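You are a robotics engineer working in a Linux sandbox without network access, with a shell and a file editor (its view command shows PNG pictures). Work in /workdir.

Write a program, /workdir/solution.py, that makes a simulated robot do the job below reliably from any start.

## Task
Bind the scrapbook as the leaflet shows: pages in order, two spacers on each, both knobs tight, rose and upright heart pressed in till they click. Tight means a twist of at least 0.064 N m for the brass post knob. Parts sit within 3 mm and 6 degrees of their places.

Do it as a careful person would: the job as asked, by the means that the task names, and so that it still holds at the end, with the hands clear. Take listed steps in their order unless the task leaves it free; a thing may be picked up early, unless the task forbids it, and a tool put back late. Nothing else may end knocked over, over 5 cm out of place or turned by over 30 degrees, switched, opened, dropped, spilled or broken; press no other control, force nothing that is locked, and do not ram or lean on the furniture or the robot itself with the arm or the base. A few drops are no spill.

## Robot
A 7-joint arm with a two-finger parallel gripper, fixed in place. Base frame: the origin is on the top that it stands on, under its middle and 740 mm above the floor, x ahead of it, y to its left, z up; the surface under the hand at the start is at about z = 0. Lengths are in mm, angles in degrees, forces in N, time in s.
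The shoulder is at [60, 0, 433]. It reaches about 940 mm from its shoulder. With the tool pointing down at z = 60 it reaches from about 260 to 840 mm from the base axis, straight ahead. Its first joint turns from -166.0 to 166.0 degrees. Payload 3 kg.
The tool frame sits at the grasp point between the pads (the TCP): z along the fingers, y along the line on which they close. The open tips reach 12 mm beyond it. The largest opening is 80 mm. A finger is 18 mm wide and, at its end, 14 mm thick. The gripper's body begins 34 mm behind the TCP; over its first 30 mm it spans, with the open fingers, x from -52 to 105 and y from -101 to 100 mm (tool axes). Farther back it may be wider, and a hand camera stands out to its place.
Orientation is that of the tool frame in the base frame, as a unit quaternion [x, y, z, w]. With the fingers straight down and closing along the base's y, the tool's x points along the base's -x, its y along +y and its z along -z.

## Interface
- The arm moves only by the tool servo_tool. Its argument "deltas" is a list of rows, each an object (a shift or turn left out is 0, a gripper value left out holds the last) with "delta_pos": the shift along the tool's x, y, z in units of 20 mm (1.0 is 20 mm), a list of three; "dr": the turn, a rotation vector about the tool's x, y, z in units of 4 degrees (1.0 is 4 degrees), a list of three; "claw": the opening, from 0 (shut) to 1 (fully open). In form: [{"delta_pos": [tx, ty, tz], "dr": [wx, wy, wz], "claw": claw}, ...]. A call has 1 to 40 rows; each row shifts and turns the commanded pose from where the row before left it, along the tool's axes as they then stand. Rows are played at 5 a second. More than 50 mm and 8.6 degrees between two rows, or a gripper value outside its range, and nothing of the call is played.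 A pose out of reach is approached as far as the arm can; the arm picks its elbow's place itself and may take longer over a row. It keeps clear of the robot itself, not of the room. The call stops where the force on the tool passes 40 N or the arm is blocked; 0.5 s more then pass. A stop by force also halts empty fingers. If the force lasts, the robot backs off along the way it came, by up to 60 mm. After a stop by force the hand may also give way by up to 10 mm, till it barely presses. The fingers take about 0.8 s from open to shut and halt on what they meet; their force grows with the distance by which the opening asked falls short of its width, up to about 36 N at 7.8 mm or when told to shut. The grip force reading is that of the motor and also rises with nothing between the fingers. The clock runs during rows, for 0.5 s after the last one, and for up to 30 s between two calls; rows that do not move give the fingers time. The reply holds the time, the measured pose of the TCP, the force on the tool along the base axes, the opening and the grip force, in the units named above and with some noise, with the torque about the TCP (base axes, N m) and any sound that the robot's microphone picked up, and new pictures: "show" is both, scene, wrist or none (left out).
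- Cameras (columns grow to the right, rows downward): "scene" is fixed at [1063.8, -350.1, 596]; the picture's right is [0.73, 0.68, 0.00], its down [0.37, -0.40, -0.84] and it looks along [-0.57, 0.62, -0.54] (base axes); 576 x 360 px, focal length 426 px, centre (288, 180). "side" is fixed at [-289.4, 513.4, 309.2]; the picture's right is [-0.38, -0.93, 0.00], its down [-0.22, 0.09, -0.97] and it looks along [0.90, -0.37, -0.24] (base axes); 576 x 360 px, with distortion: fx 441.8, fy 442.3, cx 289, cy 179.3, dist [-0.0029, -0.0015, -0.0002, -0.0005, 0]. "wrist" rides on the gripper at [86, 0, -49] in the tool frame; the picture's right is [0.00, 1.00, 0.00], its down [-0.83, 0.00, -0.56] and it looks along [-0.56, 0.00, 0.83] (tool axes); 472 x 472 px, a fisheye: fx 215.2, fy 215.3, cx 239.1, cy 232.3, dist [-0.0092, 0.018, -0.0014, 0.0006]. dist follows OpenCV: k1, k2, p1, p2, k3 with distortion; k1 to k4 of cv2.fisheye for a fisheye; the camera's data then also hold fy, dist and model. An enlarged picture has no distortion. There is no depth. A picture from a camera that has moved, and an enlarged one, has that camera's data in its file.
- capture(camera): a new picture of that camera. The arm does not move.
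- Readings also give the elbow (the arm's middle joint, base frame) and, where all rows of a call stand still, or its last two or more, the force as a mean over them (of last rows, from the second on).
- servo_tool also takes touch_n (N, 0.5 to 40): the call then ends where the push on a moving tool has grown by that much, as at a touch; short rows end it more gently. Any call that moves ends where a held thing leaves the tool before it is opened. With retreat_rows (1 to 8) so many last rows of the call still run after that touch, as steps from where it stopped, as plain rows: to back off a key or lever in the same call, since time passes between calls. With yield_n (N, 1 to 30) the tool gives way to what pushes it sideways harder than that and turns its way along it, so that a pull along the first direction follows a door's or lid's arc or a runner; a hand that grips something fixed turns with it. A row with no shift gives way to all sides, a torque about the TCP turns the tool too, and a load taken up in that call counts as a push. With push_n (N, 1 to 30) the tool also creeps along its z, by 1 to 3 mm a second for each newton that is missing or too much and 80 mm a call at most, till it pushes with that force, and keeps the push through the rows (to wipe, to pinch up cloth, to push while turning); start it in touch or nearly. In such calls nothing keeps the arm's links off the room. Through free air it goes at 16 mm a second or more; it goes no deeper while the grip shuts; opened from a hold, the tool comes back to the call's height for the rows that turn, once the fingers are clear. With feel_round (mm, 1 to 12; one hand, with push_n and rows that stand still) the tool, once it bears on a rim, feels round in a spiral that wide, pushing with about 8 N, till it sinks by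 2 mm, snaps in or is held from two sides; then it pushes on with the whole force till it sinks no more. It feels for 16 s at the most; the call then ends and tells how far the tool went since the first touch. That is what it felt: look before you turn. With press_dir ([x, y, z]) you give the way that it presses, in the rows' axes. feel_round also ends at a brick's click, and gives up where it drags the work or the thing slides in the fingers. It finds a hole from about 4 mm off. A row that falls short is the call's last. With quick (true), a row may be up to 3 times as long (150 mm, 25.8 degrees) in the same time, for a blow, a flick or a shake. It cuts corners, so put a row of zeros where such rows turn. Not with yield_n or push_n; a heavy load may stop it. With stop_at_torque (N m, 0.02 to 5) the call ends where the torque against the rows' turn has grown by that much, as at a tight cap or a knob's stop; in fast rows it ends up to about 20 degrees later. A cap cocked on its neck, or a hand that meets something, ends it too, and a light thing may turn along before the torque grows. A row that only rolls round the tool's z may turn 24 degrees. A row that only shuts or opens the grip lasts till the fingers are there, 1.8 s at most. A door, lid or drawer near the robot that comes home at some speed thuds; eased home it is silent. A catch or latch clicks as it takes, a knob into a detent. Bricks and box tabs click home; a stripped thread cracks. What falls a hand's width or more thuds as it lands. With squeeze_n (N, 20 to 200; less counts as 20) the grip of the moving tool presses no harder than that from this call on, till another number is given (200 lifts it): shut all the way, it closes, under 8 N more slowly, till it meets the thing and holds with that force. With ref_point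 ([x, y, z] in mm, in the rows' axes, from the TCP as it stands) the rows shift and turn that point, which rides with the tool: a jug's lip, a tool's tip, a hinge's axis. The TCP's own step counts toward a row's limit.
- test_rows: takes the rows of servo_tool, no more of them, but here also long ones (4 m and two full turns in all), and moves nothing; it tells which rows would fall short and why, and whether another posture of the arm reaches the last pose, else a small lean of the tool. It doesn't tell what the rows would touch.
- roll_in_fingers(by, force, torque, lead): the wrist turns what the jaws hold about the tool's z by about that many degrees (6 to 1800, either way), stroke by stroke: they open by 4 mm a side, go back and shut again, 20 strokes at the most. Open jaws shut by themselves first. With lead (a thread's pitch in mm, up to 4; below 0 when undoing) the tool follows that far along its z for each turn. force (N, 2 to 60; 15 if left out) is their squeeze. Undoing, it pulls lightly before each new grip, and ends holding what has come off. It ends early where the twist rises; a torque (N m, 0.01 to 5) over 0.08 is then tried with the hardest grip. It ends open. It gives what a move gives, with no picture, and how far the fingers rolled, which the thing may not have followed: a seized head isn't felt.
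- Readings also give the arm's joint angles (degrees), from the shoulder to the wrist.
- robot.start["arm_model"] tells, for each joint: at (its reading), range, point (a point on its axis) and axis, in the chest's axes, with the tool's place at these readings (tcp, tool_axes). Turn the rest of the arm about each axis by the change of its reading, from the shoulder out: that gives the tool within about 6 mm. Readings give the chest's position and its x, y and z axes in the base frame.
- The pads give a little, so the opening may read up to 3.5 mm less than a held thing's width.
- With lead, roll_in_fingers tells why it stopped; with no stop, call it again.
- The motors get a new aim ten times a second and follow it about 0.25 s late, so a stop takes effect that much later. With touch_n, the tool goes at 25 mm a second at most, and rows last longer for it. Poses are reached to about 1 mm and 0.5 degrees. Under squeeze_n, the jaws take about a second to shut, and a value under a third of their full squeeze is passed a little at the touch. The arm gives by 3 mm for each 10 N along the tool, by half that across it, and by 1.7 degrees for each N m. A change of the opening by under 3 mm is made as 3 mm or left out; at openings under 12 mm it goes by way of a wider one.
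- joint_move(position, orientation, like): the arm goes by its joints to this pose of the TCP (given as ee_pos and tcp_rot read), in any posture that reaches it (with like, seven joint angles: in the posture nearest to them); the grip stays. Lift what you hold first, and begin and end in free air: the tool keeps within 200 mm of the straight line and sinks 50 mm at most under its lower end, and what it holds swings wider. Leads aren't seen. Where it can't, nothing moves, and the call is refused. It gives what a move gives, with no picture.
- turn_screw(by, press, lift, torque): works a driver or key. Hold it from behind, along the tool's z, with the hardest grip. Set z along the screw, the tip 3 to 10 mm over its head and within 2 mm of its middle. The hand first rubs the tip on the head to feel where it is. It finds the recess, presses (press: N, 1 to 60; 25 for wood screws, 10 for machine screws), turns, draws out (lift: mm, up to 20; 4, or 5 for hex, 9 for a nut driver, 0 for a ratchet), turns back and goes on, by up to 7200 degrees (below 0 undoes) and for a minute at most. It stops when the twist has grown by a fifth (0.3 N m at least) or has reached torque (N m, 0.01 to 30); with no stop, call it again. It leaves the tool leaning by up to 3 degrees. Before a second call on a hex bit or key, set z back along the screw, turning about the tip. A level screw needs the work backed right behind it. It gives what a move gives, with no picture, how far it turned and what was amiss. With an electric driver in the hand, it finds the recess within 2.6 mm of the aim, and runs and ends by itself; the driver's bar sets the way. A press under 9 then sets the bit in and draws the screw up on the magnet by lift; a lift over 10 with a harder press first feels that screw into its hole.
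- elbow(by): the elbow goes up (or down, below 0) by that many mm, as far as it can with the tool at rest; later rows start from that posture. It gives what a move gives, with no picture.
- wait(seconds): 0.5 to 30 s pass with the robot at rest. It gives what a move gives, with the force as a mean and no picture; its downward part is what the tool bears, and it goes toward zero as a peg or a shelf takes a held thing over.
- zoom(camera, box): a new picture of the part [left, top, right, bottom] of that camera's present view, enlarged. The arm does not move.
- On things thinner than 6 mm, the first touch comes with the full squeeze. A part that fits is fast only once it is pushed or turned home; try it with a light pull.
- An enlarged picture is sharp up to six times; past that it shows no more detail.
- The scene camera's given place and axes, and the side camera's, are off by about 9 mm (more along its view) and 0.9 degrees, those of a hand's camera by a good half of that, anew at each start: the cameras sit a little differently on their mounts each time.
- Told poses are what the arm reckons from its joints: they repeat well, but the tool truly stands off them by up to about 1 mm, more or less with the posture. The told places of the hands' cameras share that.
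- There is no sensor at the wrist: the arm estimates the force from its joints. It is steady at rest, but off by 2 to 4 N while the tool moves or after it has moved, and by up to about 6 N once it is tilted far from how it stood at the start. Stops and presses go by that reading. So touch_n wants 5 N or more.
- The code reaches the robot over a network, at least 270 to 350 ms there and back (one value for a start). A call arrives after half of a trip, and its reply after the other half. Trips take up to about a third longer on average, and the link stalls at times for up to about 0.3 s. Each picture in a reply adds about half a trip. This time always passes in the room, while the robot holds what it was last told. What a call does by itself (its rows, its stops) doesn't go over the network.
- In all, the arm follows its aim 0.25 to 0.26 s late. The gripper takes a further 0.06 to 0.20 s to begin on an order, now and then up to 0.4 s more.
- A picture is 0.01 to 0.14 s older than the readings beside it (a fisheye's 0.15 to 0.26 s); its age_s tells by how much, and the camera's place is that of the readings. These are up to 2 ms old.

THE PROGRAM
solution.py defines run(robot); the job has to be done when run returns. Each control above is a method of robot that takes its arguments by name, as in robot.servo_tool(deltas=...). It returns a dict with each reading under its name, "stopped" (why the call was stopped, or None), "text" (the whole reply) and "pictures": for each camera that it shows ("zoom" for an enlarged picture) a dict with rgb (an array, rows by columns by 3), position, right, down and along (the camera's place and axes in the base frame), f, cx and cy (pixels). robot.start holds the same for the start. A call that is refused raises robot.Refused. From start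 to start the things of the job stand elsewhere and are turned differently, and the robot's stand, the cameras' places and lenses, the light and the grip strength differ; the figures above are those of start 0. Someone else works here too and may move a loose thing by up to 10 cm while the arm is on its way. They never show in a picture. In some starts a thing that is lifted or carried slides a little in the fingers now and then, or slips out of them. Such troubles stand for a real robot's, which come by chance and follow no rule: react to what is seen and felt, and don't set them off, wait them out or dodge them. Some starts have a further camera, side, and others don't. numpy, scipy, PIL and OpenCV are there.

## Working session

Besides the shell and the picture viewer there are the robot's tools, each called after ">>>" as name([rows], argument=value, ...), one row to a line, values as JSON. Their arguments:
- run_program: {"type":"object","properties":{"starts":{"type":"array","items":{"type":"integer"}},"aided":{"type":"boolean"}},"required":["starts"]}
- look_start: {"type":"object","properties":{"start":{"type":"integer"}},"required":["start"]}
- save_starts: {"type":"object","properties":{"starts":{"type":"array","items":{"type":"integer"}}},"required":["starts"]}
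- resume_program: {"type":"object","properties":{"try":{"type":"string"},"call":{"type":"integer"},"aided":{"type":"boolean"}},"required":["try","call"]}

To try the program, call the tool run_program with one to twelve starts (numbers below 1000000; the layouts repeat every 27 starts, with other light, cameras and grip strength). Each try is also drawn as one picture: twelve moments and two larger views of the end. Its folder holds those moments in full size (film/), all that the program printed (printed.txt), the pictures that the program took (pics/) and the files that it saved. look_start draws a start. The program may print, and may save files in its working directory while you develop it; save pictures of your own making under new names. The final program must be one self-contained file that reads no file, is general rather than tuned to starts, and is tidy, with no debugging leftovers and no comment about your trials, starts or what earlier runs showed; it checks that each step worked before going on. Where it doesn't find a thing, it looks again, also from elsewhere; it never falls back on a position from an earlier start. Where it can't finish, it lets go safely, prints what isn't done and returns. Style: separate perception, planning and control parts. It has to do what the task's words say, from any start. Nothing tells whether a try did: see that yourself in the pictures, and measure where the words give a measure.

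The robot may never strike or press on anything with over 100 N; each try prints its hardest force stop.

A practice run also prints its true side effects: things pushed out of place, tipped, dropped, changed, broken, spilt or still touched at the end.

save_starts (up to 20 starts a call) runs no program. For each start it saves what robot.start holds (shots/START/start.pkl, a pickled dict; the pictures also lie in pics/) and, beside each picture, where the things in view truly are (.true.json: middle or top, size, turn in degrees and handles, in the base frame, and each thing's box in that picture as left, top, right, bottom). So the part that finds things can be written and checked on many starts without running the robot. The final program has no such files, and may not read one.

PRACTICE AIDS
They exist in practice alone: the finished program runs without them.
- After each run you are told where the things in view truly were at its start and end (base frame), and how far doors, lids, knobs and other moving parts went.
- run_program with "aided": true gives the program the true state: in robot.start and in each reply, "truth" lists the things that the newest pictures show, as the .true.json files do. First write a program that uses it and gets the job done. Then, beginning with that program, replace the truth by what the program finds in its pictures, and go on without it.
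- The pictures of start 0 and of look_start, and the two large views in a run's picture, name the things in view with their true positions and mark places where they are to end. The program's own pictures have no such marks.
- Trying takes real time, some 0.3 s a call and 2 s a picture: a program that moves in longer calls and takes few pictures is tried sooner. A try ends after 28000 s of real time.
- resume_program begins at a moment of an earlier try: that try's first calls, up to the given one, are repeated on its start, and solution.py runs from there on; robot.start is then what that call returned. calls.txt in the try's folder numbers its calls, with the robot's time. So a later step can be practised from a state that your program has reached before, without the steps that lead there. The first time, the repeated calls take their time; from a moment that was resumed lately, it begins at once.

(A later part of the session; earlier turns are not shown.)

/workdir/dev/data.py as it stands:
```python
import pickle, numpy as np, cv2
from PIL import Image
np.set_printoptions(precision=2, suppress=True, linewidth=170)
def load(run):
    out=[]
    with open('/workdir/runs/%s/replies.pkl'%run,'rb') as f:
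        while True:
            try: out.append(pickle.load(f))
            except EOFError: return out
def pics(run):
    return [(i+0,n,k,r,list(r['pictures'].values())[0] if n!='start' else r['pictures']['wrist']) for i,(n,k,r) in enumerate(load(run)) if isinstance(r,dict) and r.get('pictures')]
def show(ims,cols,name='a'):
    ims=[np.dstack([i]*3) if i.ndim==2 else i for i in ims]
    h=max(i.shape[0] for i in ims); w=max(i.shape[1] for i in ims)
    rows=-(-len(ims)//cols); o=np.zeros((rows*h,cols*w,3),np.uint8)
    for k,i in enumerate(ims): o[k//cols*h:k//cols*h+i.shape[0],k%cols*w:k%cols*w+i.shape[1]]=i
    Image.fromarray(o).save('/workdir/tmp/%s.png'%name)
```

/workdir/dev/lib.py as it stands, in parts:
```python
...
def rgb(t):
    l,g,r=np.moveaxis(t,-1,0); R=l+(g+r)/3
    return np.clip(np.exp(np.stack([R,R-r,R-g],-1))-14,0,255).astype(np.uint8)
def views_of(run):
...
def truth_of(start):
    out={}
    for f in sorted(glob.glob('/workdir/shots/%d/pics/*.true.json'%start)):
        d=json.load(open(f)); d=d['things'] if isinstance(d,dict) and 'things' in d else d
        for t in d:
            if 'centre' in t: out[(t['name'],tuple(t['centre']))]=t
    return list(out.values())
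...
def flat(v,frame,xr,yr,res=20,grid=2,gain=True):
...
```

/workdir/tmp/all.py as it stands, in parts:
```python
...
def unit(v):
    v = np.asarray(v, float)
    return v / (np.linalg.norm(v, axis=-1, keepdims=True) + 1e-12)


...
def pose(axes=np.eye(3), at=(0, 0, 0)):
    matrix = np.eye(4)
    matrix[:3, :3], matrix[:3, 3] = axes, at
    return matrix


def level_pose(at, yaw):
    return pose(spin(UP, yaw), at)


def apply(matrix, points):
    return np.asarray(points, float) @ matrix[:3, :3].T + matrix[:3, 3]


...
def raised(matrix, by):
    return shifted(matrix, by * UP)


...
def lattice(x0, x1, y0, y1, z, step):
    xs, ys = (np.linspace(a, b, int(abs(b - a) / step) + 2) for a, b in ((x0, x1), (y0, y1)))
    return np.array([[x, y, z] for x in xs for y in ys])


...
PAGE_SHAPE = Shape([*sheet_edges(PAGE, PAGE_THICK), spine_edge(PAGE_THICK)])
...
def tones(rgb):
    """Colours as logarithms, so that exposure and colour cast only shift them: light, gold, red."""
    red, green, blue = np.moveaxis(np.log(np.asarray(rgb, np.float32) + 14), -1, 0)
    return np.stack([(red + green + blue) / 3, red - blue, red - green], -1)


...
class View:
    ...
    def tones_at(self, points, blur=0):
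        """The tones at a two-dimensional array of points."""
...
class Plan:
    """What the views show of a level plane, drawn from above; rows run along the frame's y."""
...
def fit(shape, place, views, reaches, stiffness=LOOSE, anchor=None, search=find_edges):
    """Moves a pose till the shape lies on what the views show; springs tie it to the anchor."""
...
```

View /workdir/tmp/a.png

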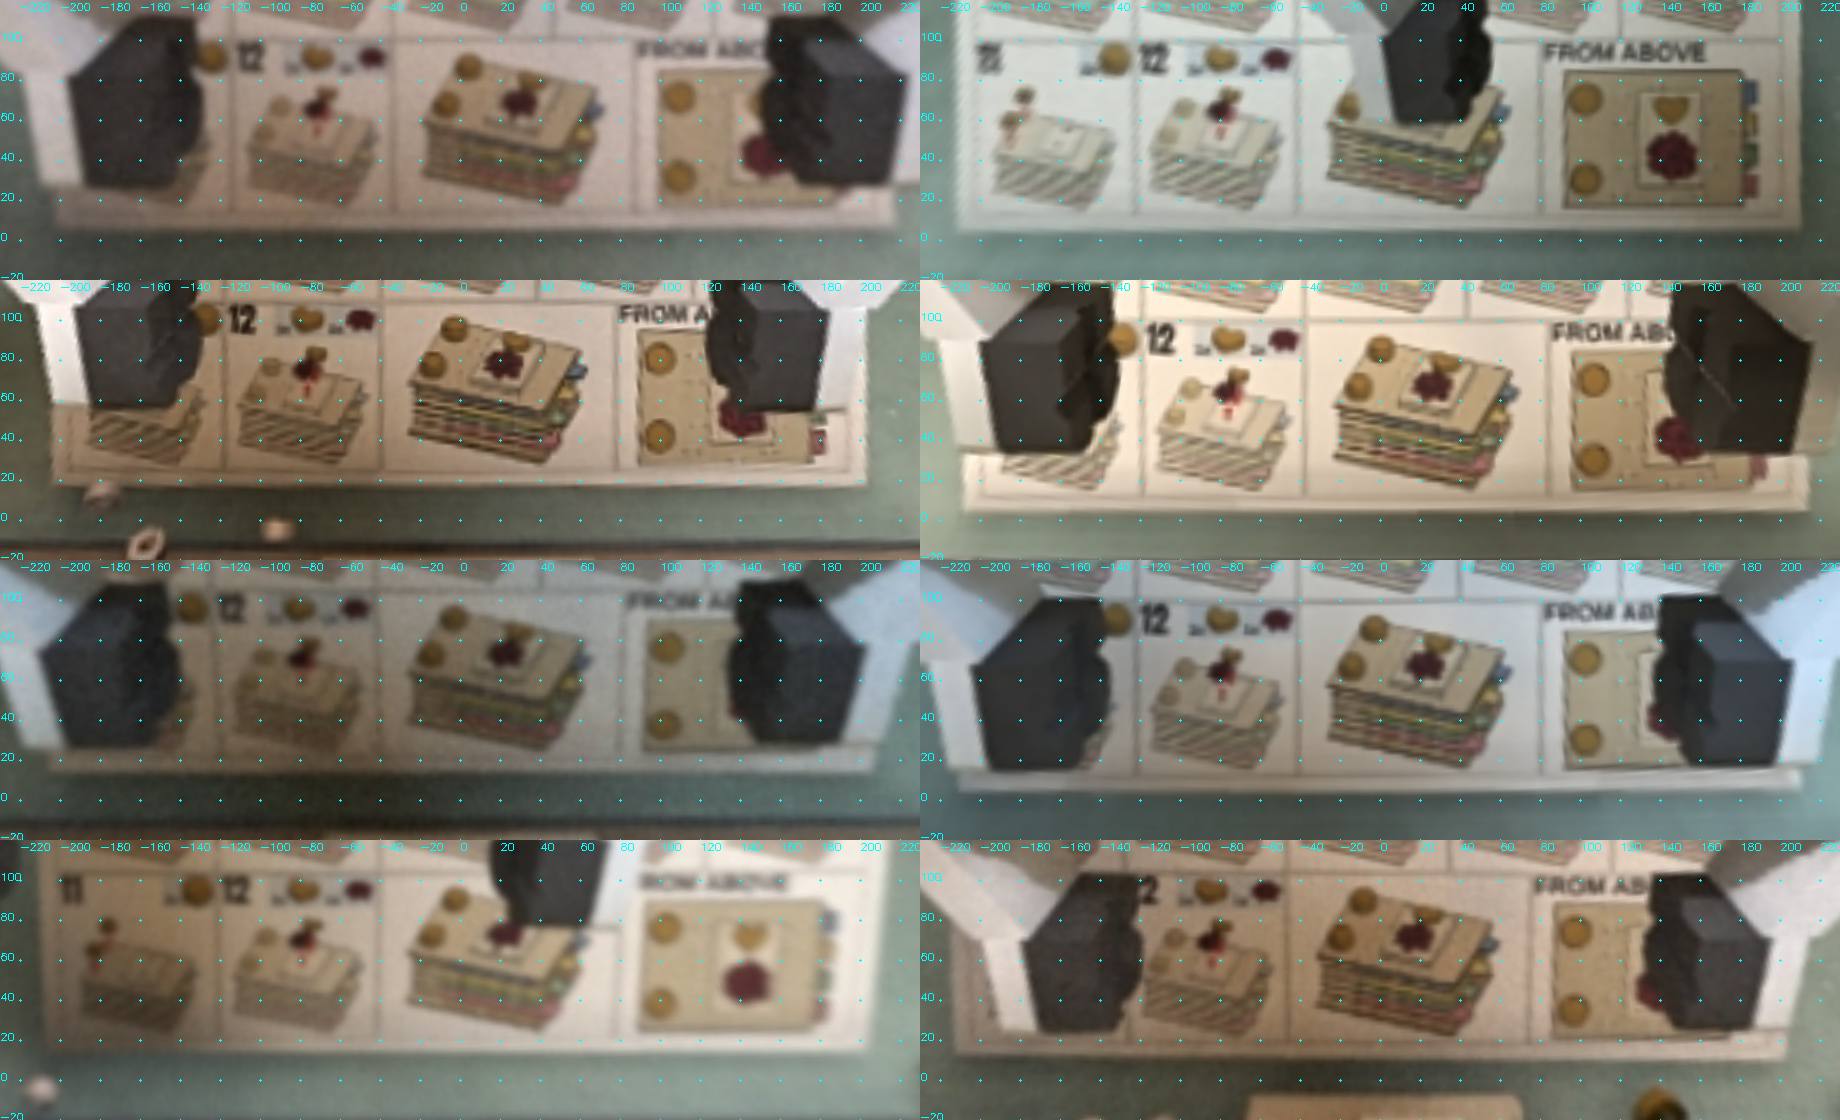

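```bash
cd /workdir/dev && cat > m7.py <<'EOF'
from lib import *
books=pickle.load(open('/workdir/tmp/books.pkl','rb'))
ims=[]
for s in (0,3,6,13):
    m,V,L=views_of('011_start%d'%s); B,m.error=books[s]
    v=V[2]
    p=Plan([v],raised(B,5),(-240,360),(-150,240),1)
    loc=apply(np.linalg.inv(B),p.points); mat=(abs(loc[...,0]-48)<330)&(abs(loc[...,1]-50)<125)
    ref=np.median(p.tones[mat&p.seen],axis=0); t=cv2.GaussianBlur(p.tones-ref,(0,0),1)
    R=t[...,0]+(t[...,1]+t[...,2])/3
    th=cv2.morphologyEx(R,cv2.MORPH_TOPHAT,cv2.getStructuringElement(cv2.MORPH_ELLIPSE,(25,25)))
    cm=lambda a,k: cv2.applyColorMap(np.clip(a/k*255,0,255).astype(np.uint8),cv2.COLORMAP_JET)[::-1,:,::-1]
    ims+=[cm(th,1),cm(t[...,1]-t[...,2]*1.0,1),cm(t[...,2],1)]
    print(s,ref)
    T=Plan(V[1:],raised(B,5),(-400,500),(-240,300),1)
show(ims,3)
EOF
python m7.py
```

```text
0 [4.96 0.29 0.15]
3 [5.02 0.34 0.16]
6 [4.84 0.17 0.06]
13 [5.   0.35 0.17]
```

View /workdir/tmp/a.png

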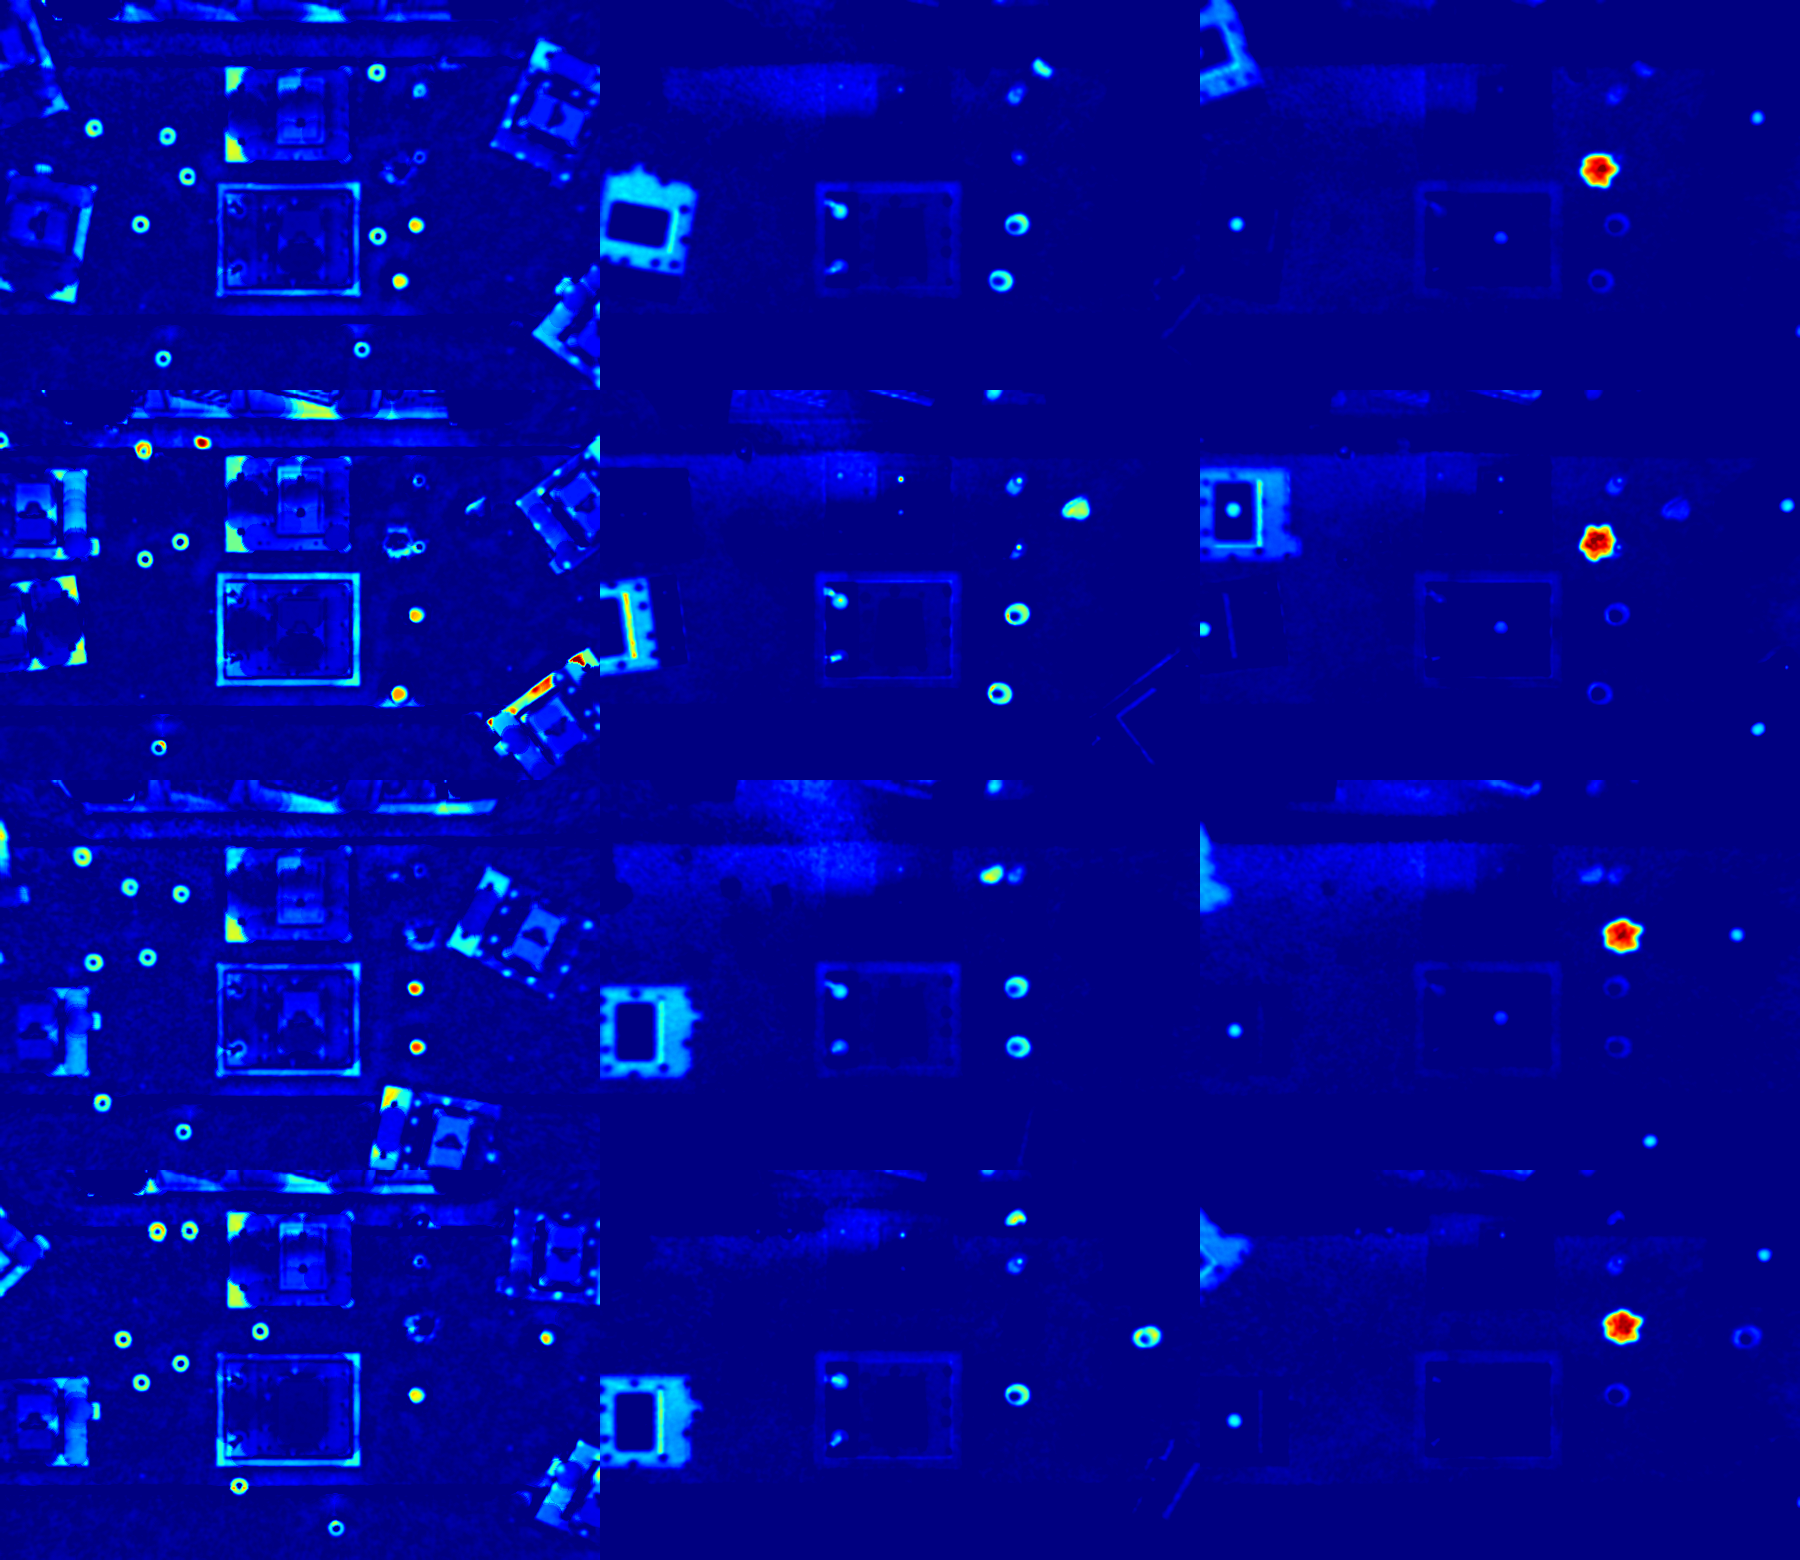

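```bash
cd /workdir/dev && cat > m8.py <<'EOF'
from lib import *
books=pickle.load(open('/workdir/tmp/books.pkl','rb'))
acc={}; ims=[]
for s in (2,5,7,13):
    m,V,L=views_of('011_start%d'%s); B,m.error=books[s]
    def col(name,F,*r):
        P=apply(F,lattice(*r,3))[None]; v=max(V[1:],key=lambda v:unit(v.eye-P[0,0])[2])
        ref=np.median(v.tones_at(apply(B,lattice(-280,380,-70,120,0,20))[None])[0],0)
        acc.setdefault(name,[]).append(np.median(v.tones_at(P)[0],0)-ref+tones([150,125,108]))
    col('table',B,-100,200,-160,-110,-11); col('jig',B,0,100,-55,-51,6); col('back',B,88,108,-40,40,4); col('bspine',B,-10,12,-15,15,4); col('card',B,45,75,12,25,12); col('print',B,57,63,-2,5,12); col('leaflet',B,-100,200,230,260,20)
    for t in truth_of(s):
        if 'page' in t['name'] or 'cover' in t['name']:
            if s==2 and 'pink' in t['name']: print(t)
            F=level_pose(np.array(t['centre'])-[0,0,5],t['turn_deg'] if 'turn_deg' in t else t['yaw'])@pose(at=(-54 if 'page' in t['name'] else -48,0,0))
            col(t['name'],F,90,104,-35,35,3); col('spine' if 'page' in t['name'] else 'cblock',F,*((-8,10,-18,18,3) if 'page' in t['name'] else (45,55,-25,25,12)))
            if s==5 and 'page' in t['name']:
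                v=max(V[1:],key=lambda v:unit(v.eye-F[:3,3])[2]); F=fit(PAGE_SHAPE,F,[v],(6,4,3,2,2)); ims.append(flat(v,raised(F,2.4),(-20,130),(-55,55),3,10,False))
for k,a in acc.items(): print(k,rgb(np.median(a,0)))
show(ims,4)
EOF
python m8.py 2>&1 | tail -20
```

```text
{'name': 'pink album page', 'centre': [845.0, 308.0, 16.0], 'size': [132.0, 90.0, 10.0], 'yaw': -124.0, 'tilt': 0, 'foot_top_z': [11.0, 22.0], 'box': [193, 322, 236, 344]}
table [170 179 172]
jig [238 197 169]
back [218 184 154]
bspine [237 215 201]
card [239 226 227]
print [232 167 188]
leaflet [163 144 129]
pink album page [179 115 126]
spine [231 207 189]
green album page [163 191 169]
yellow album page [247 213 137]
blue album page [ 95 102 120]
front cover [174 148 127]
cblock [194 170 151]
```

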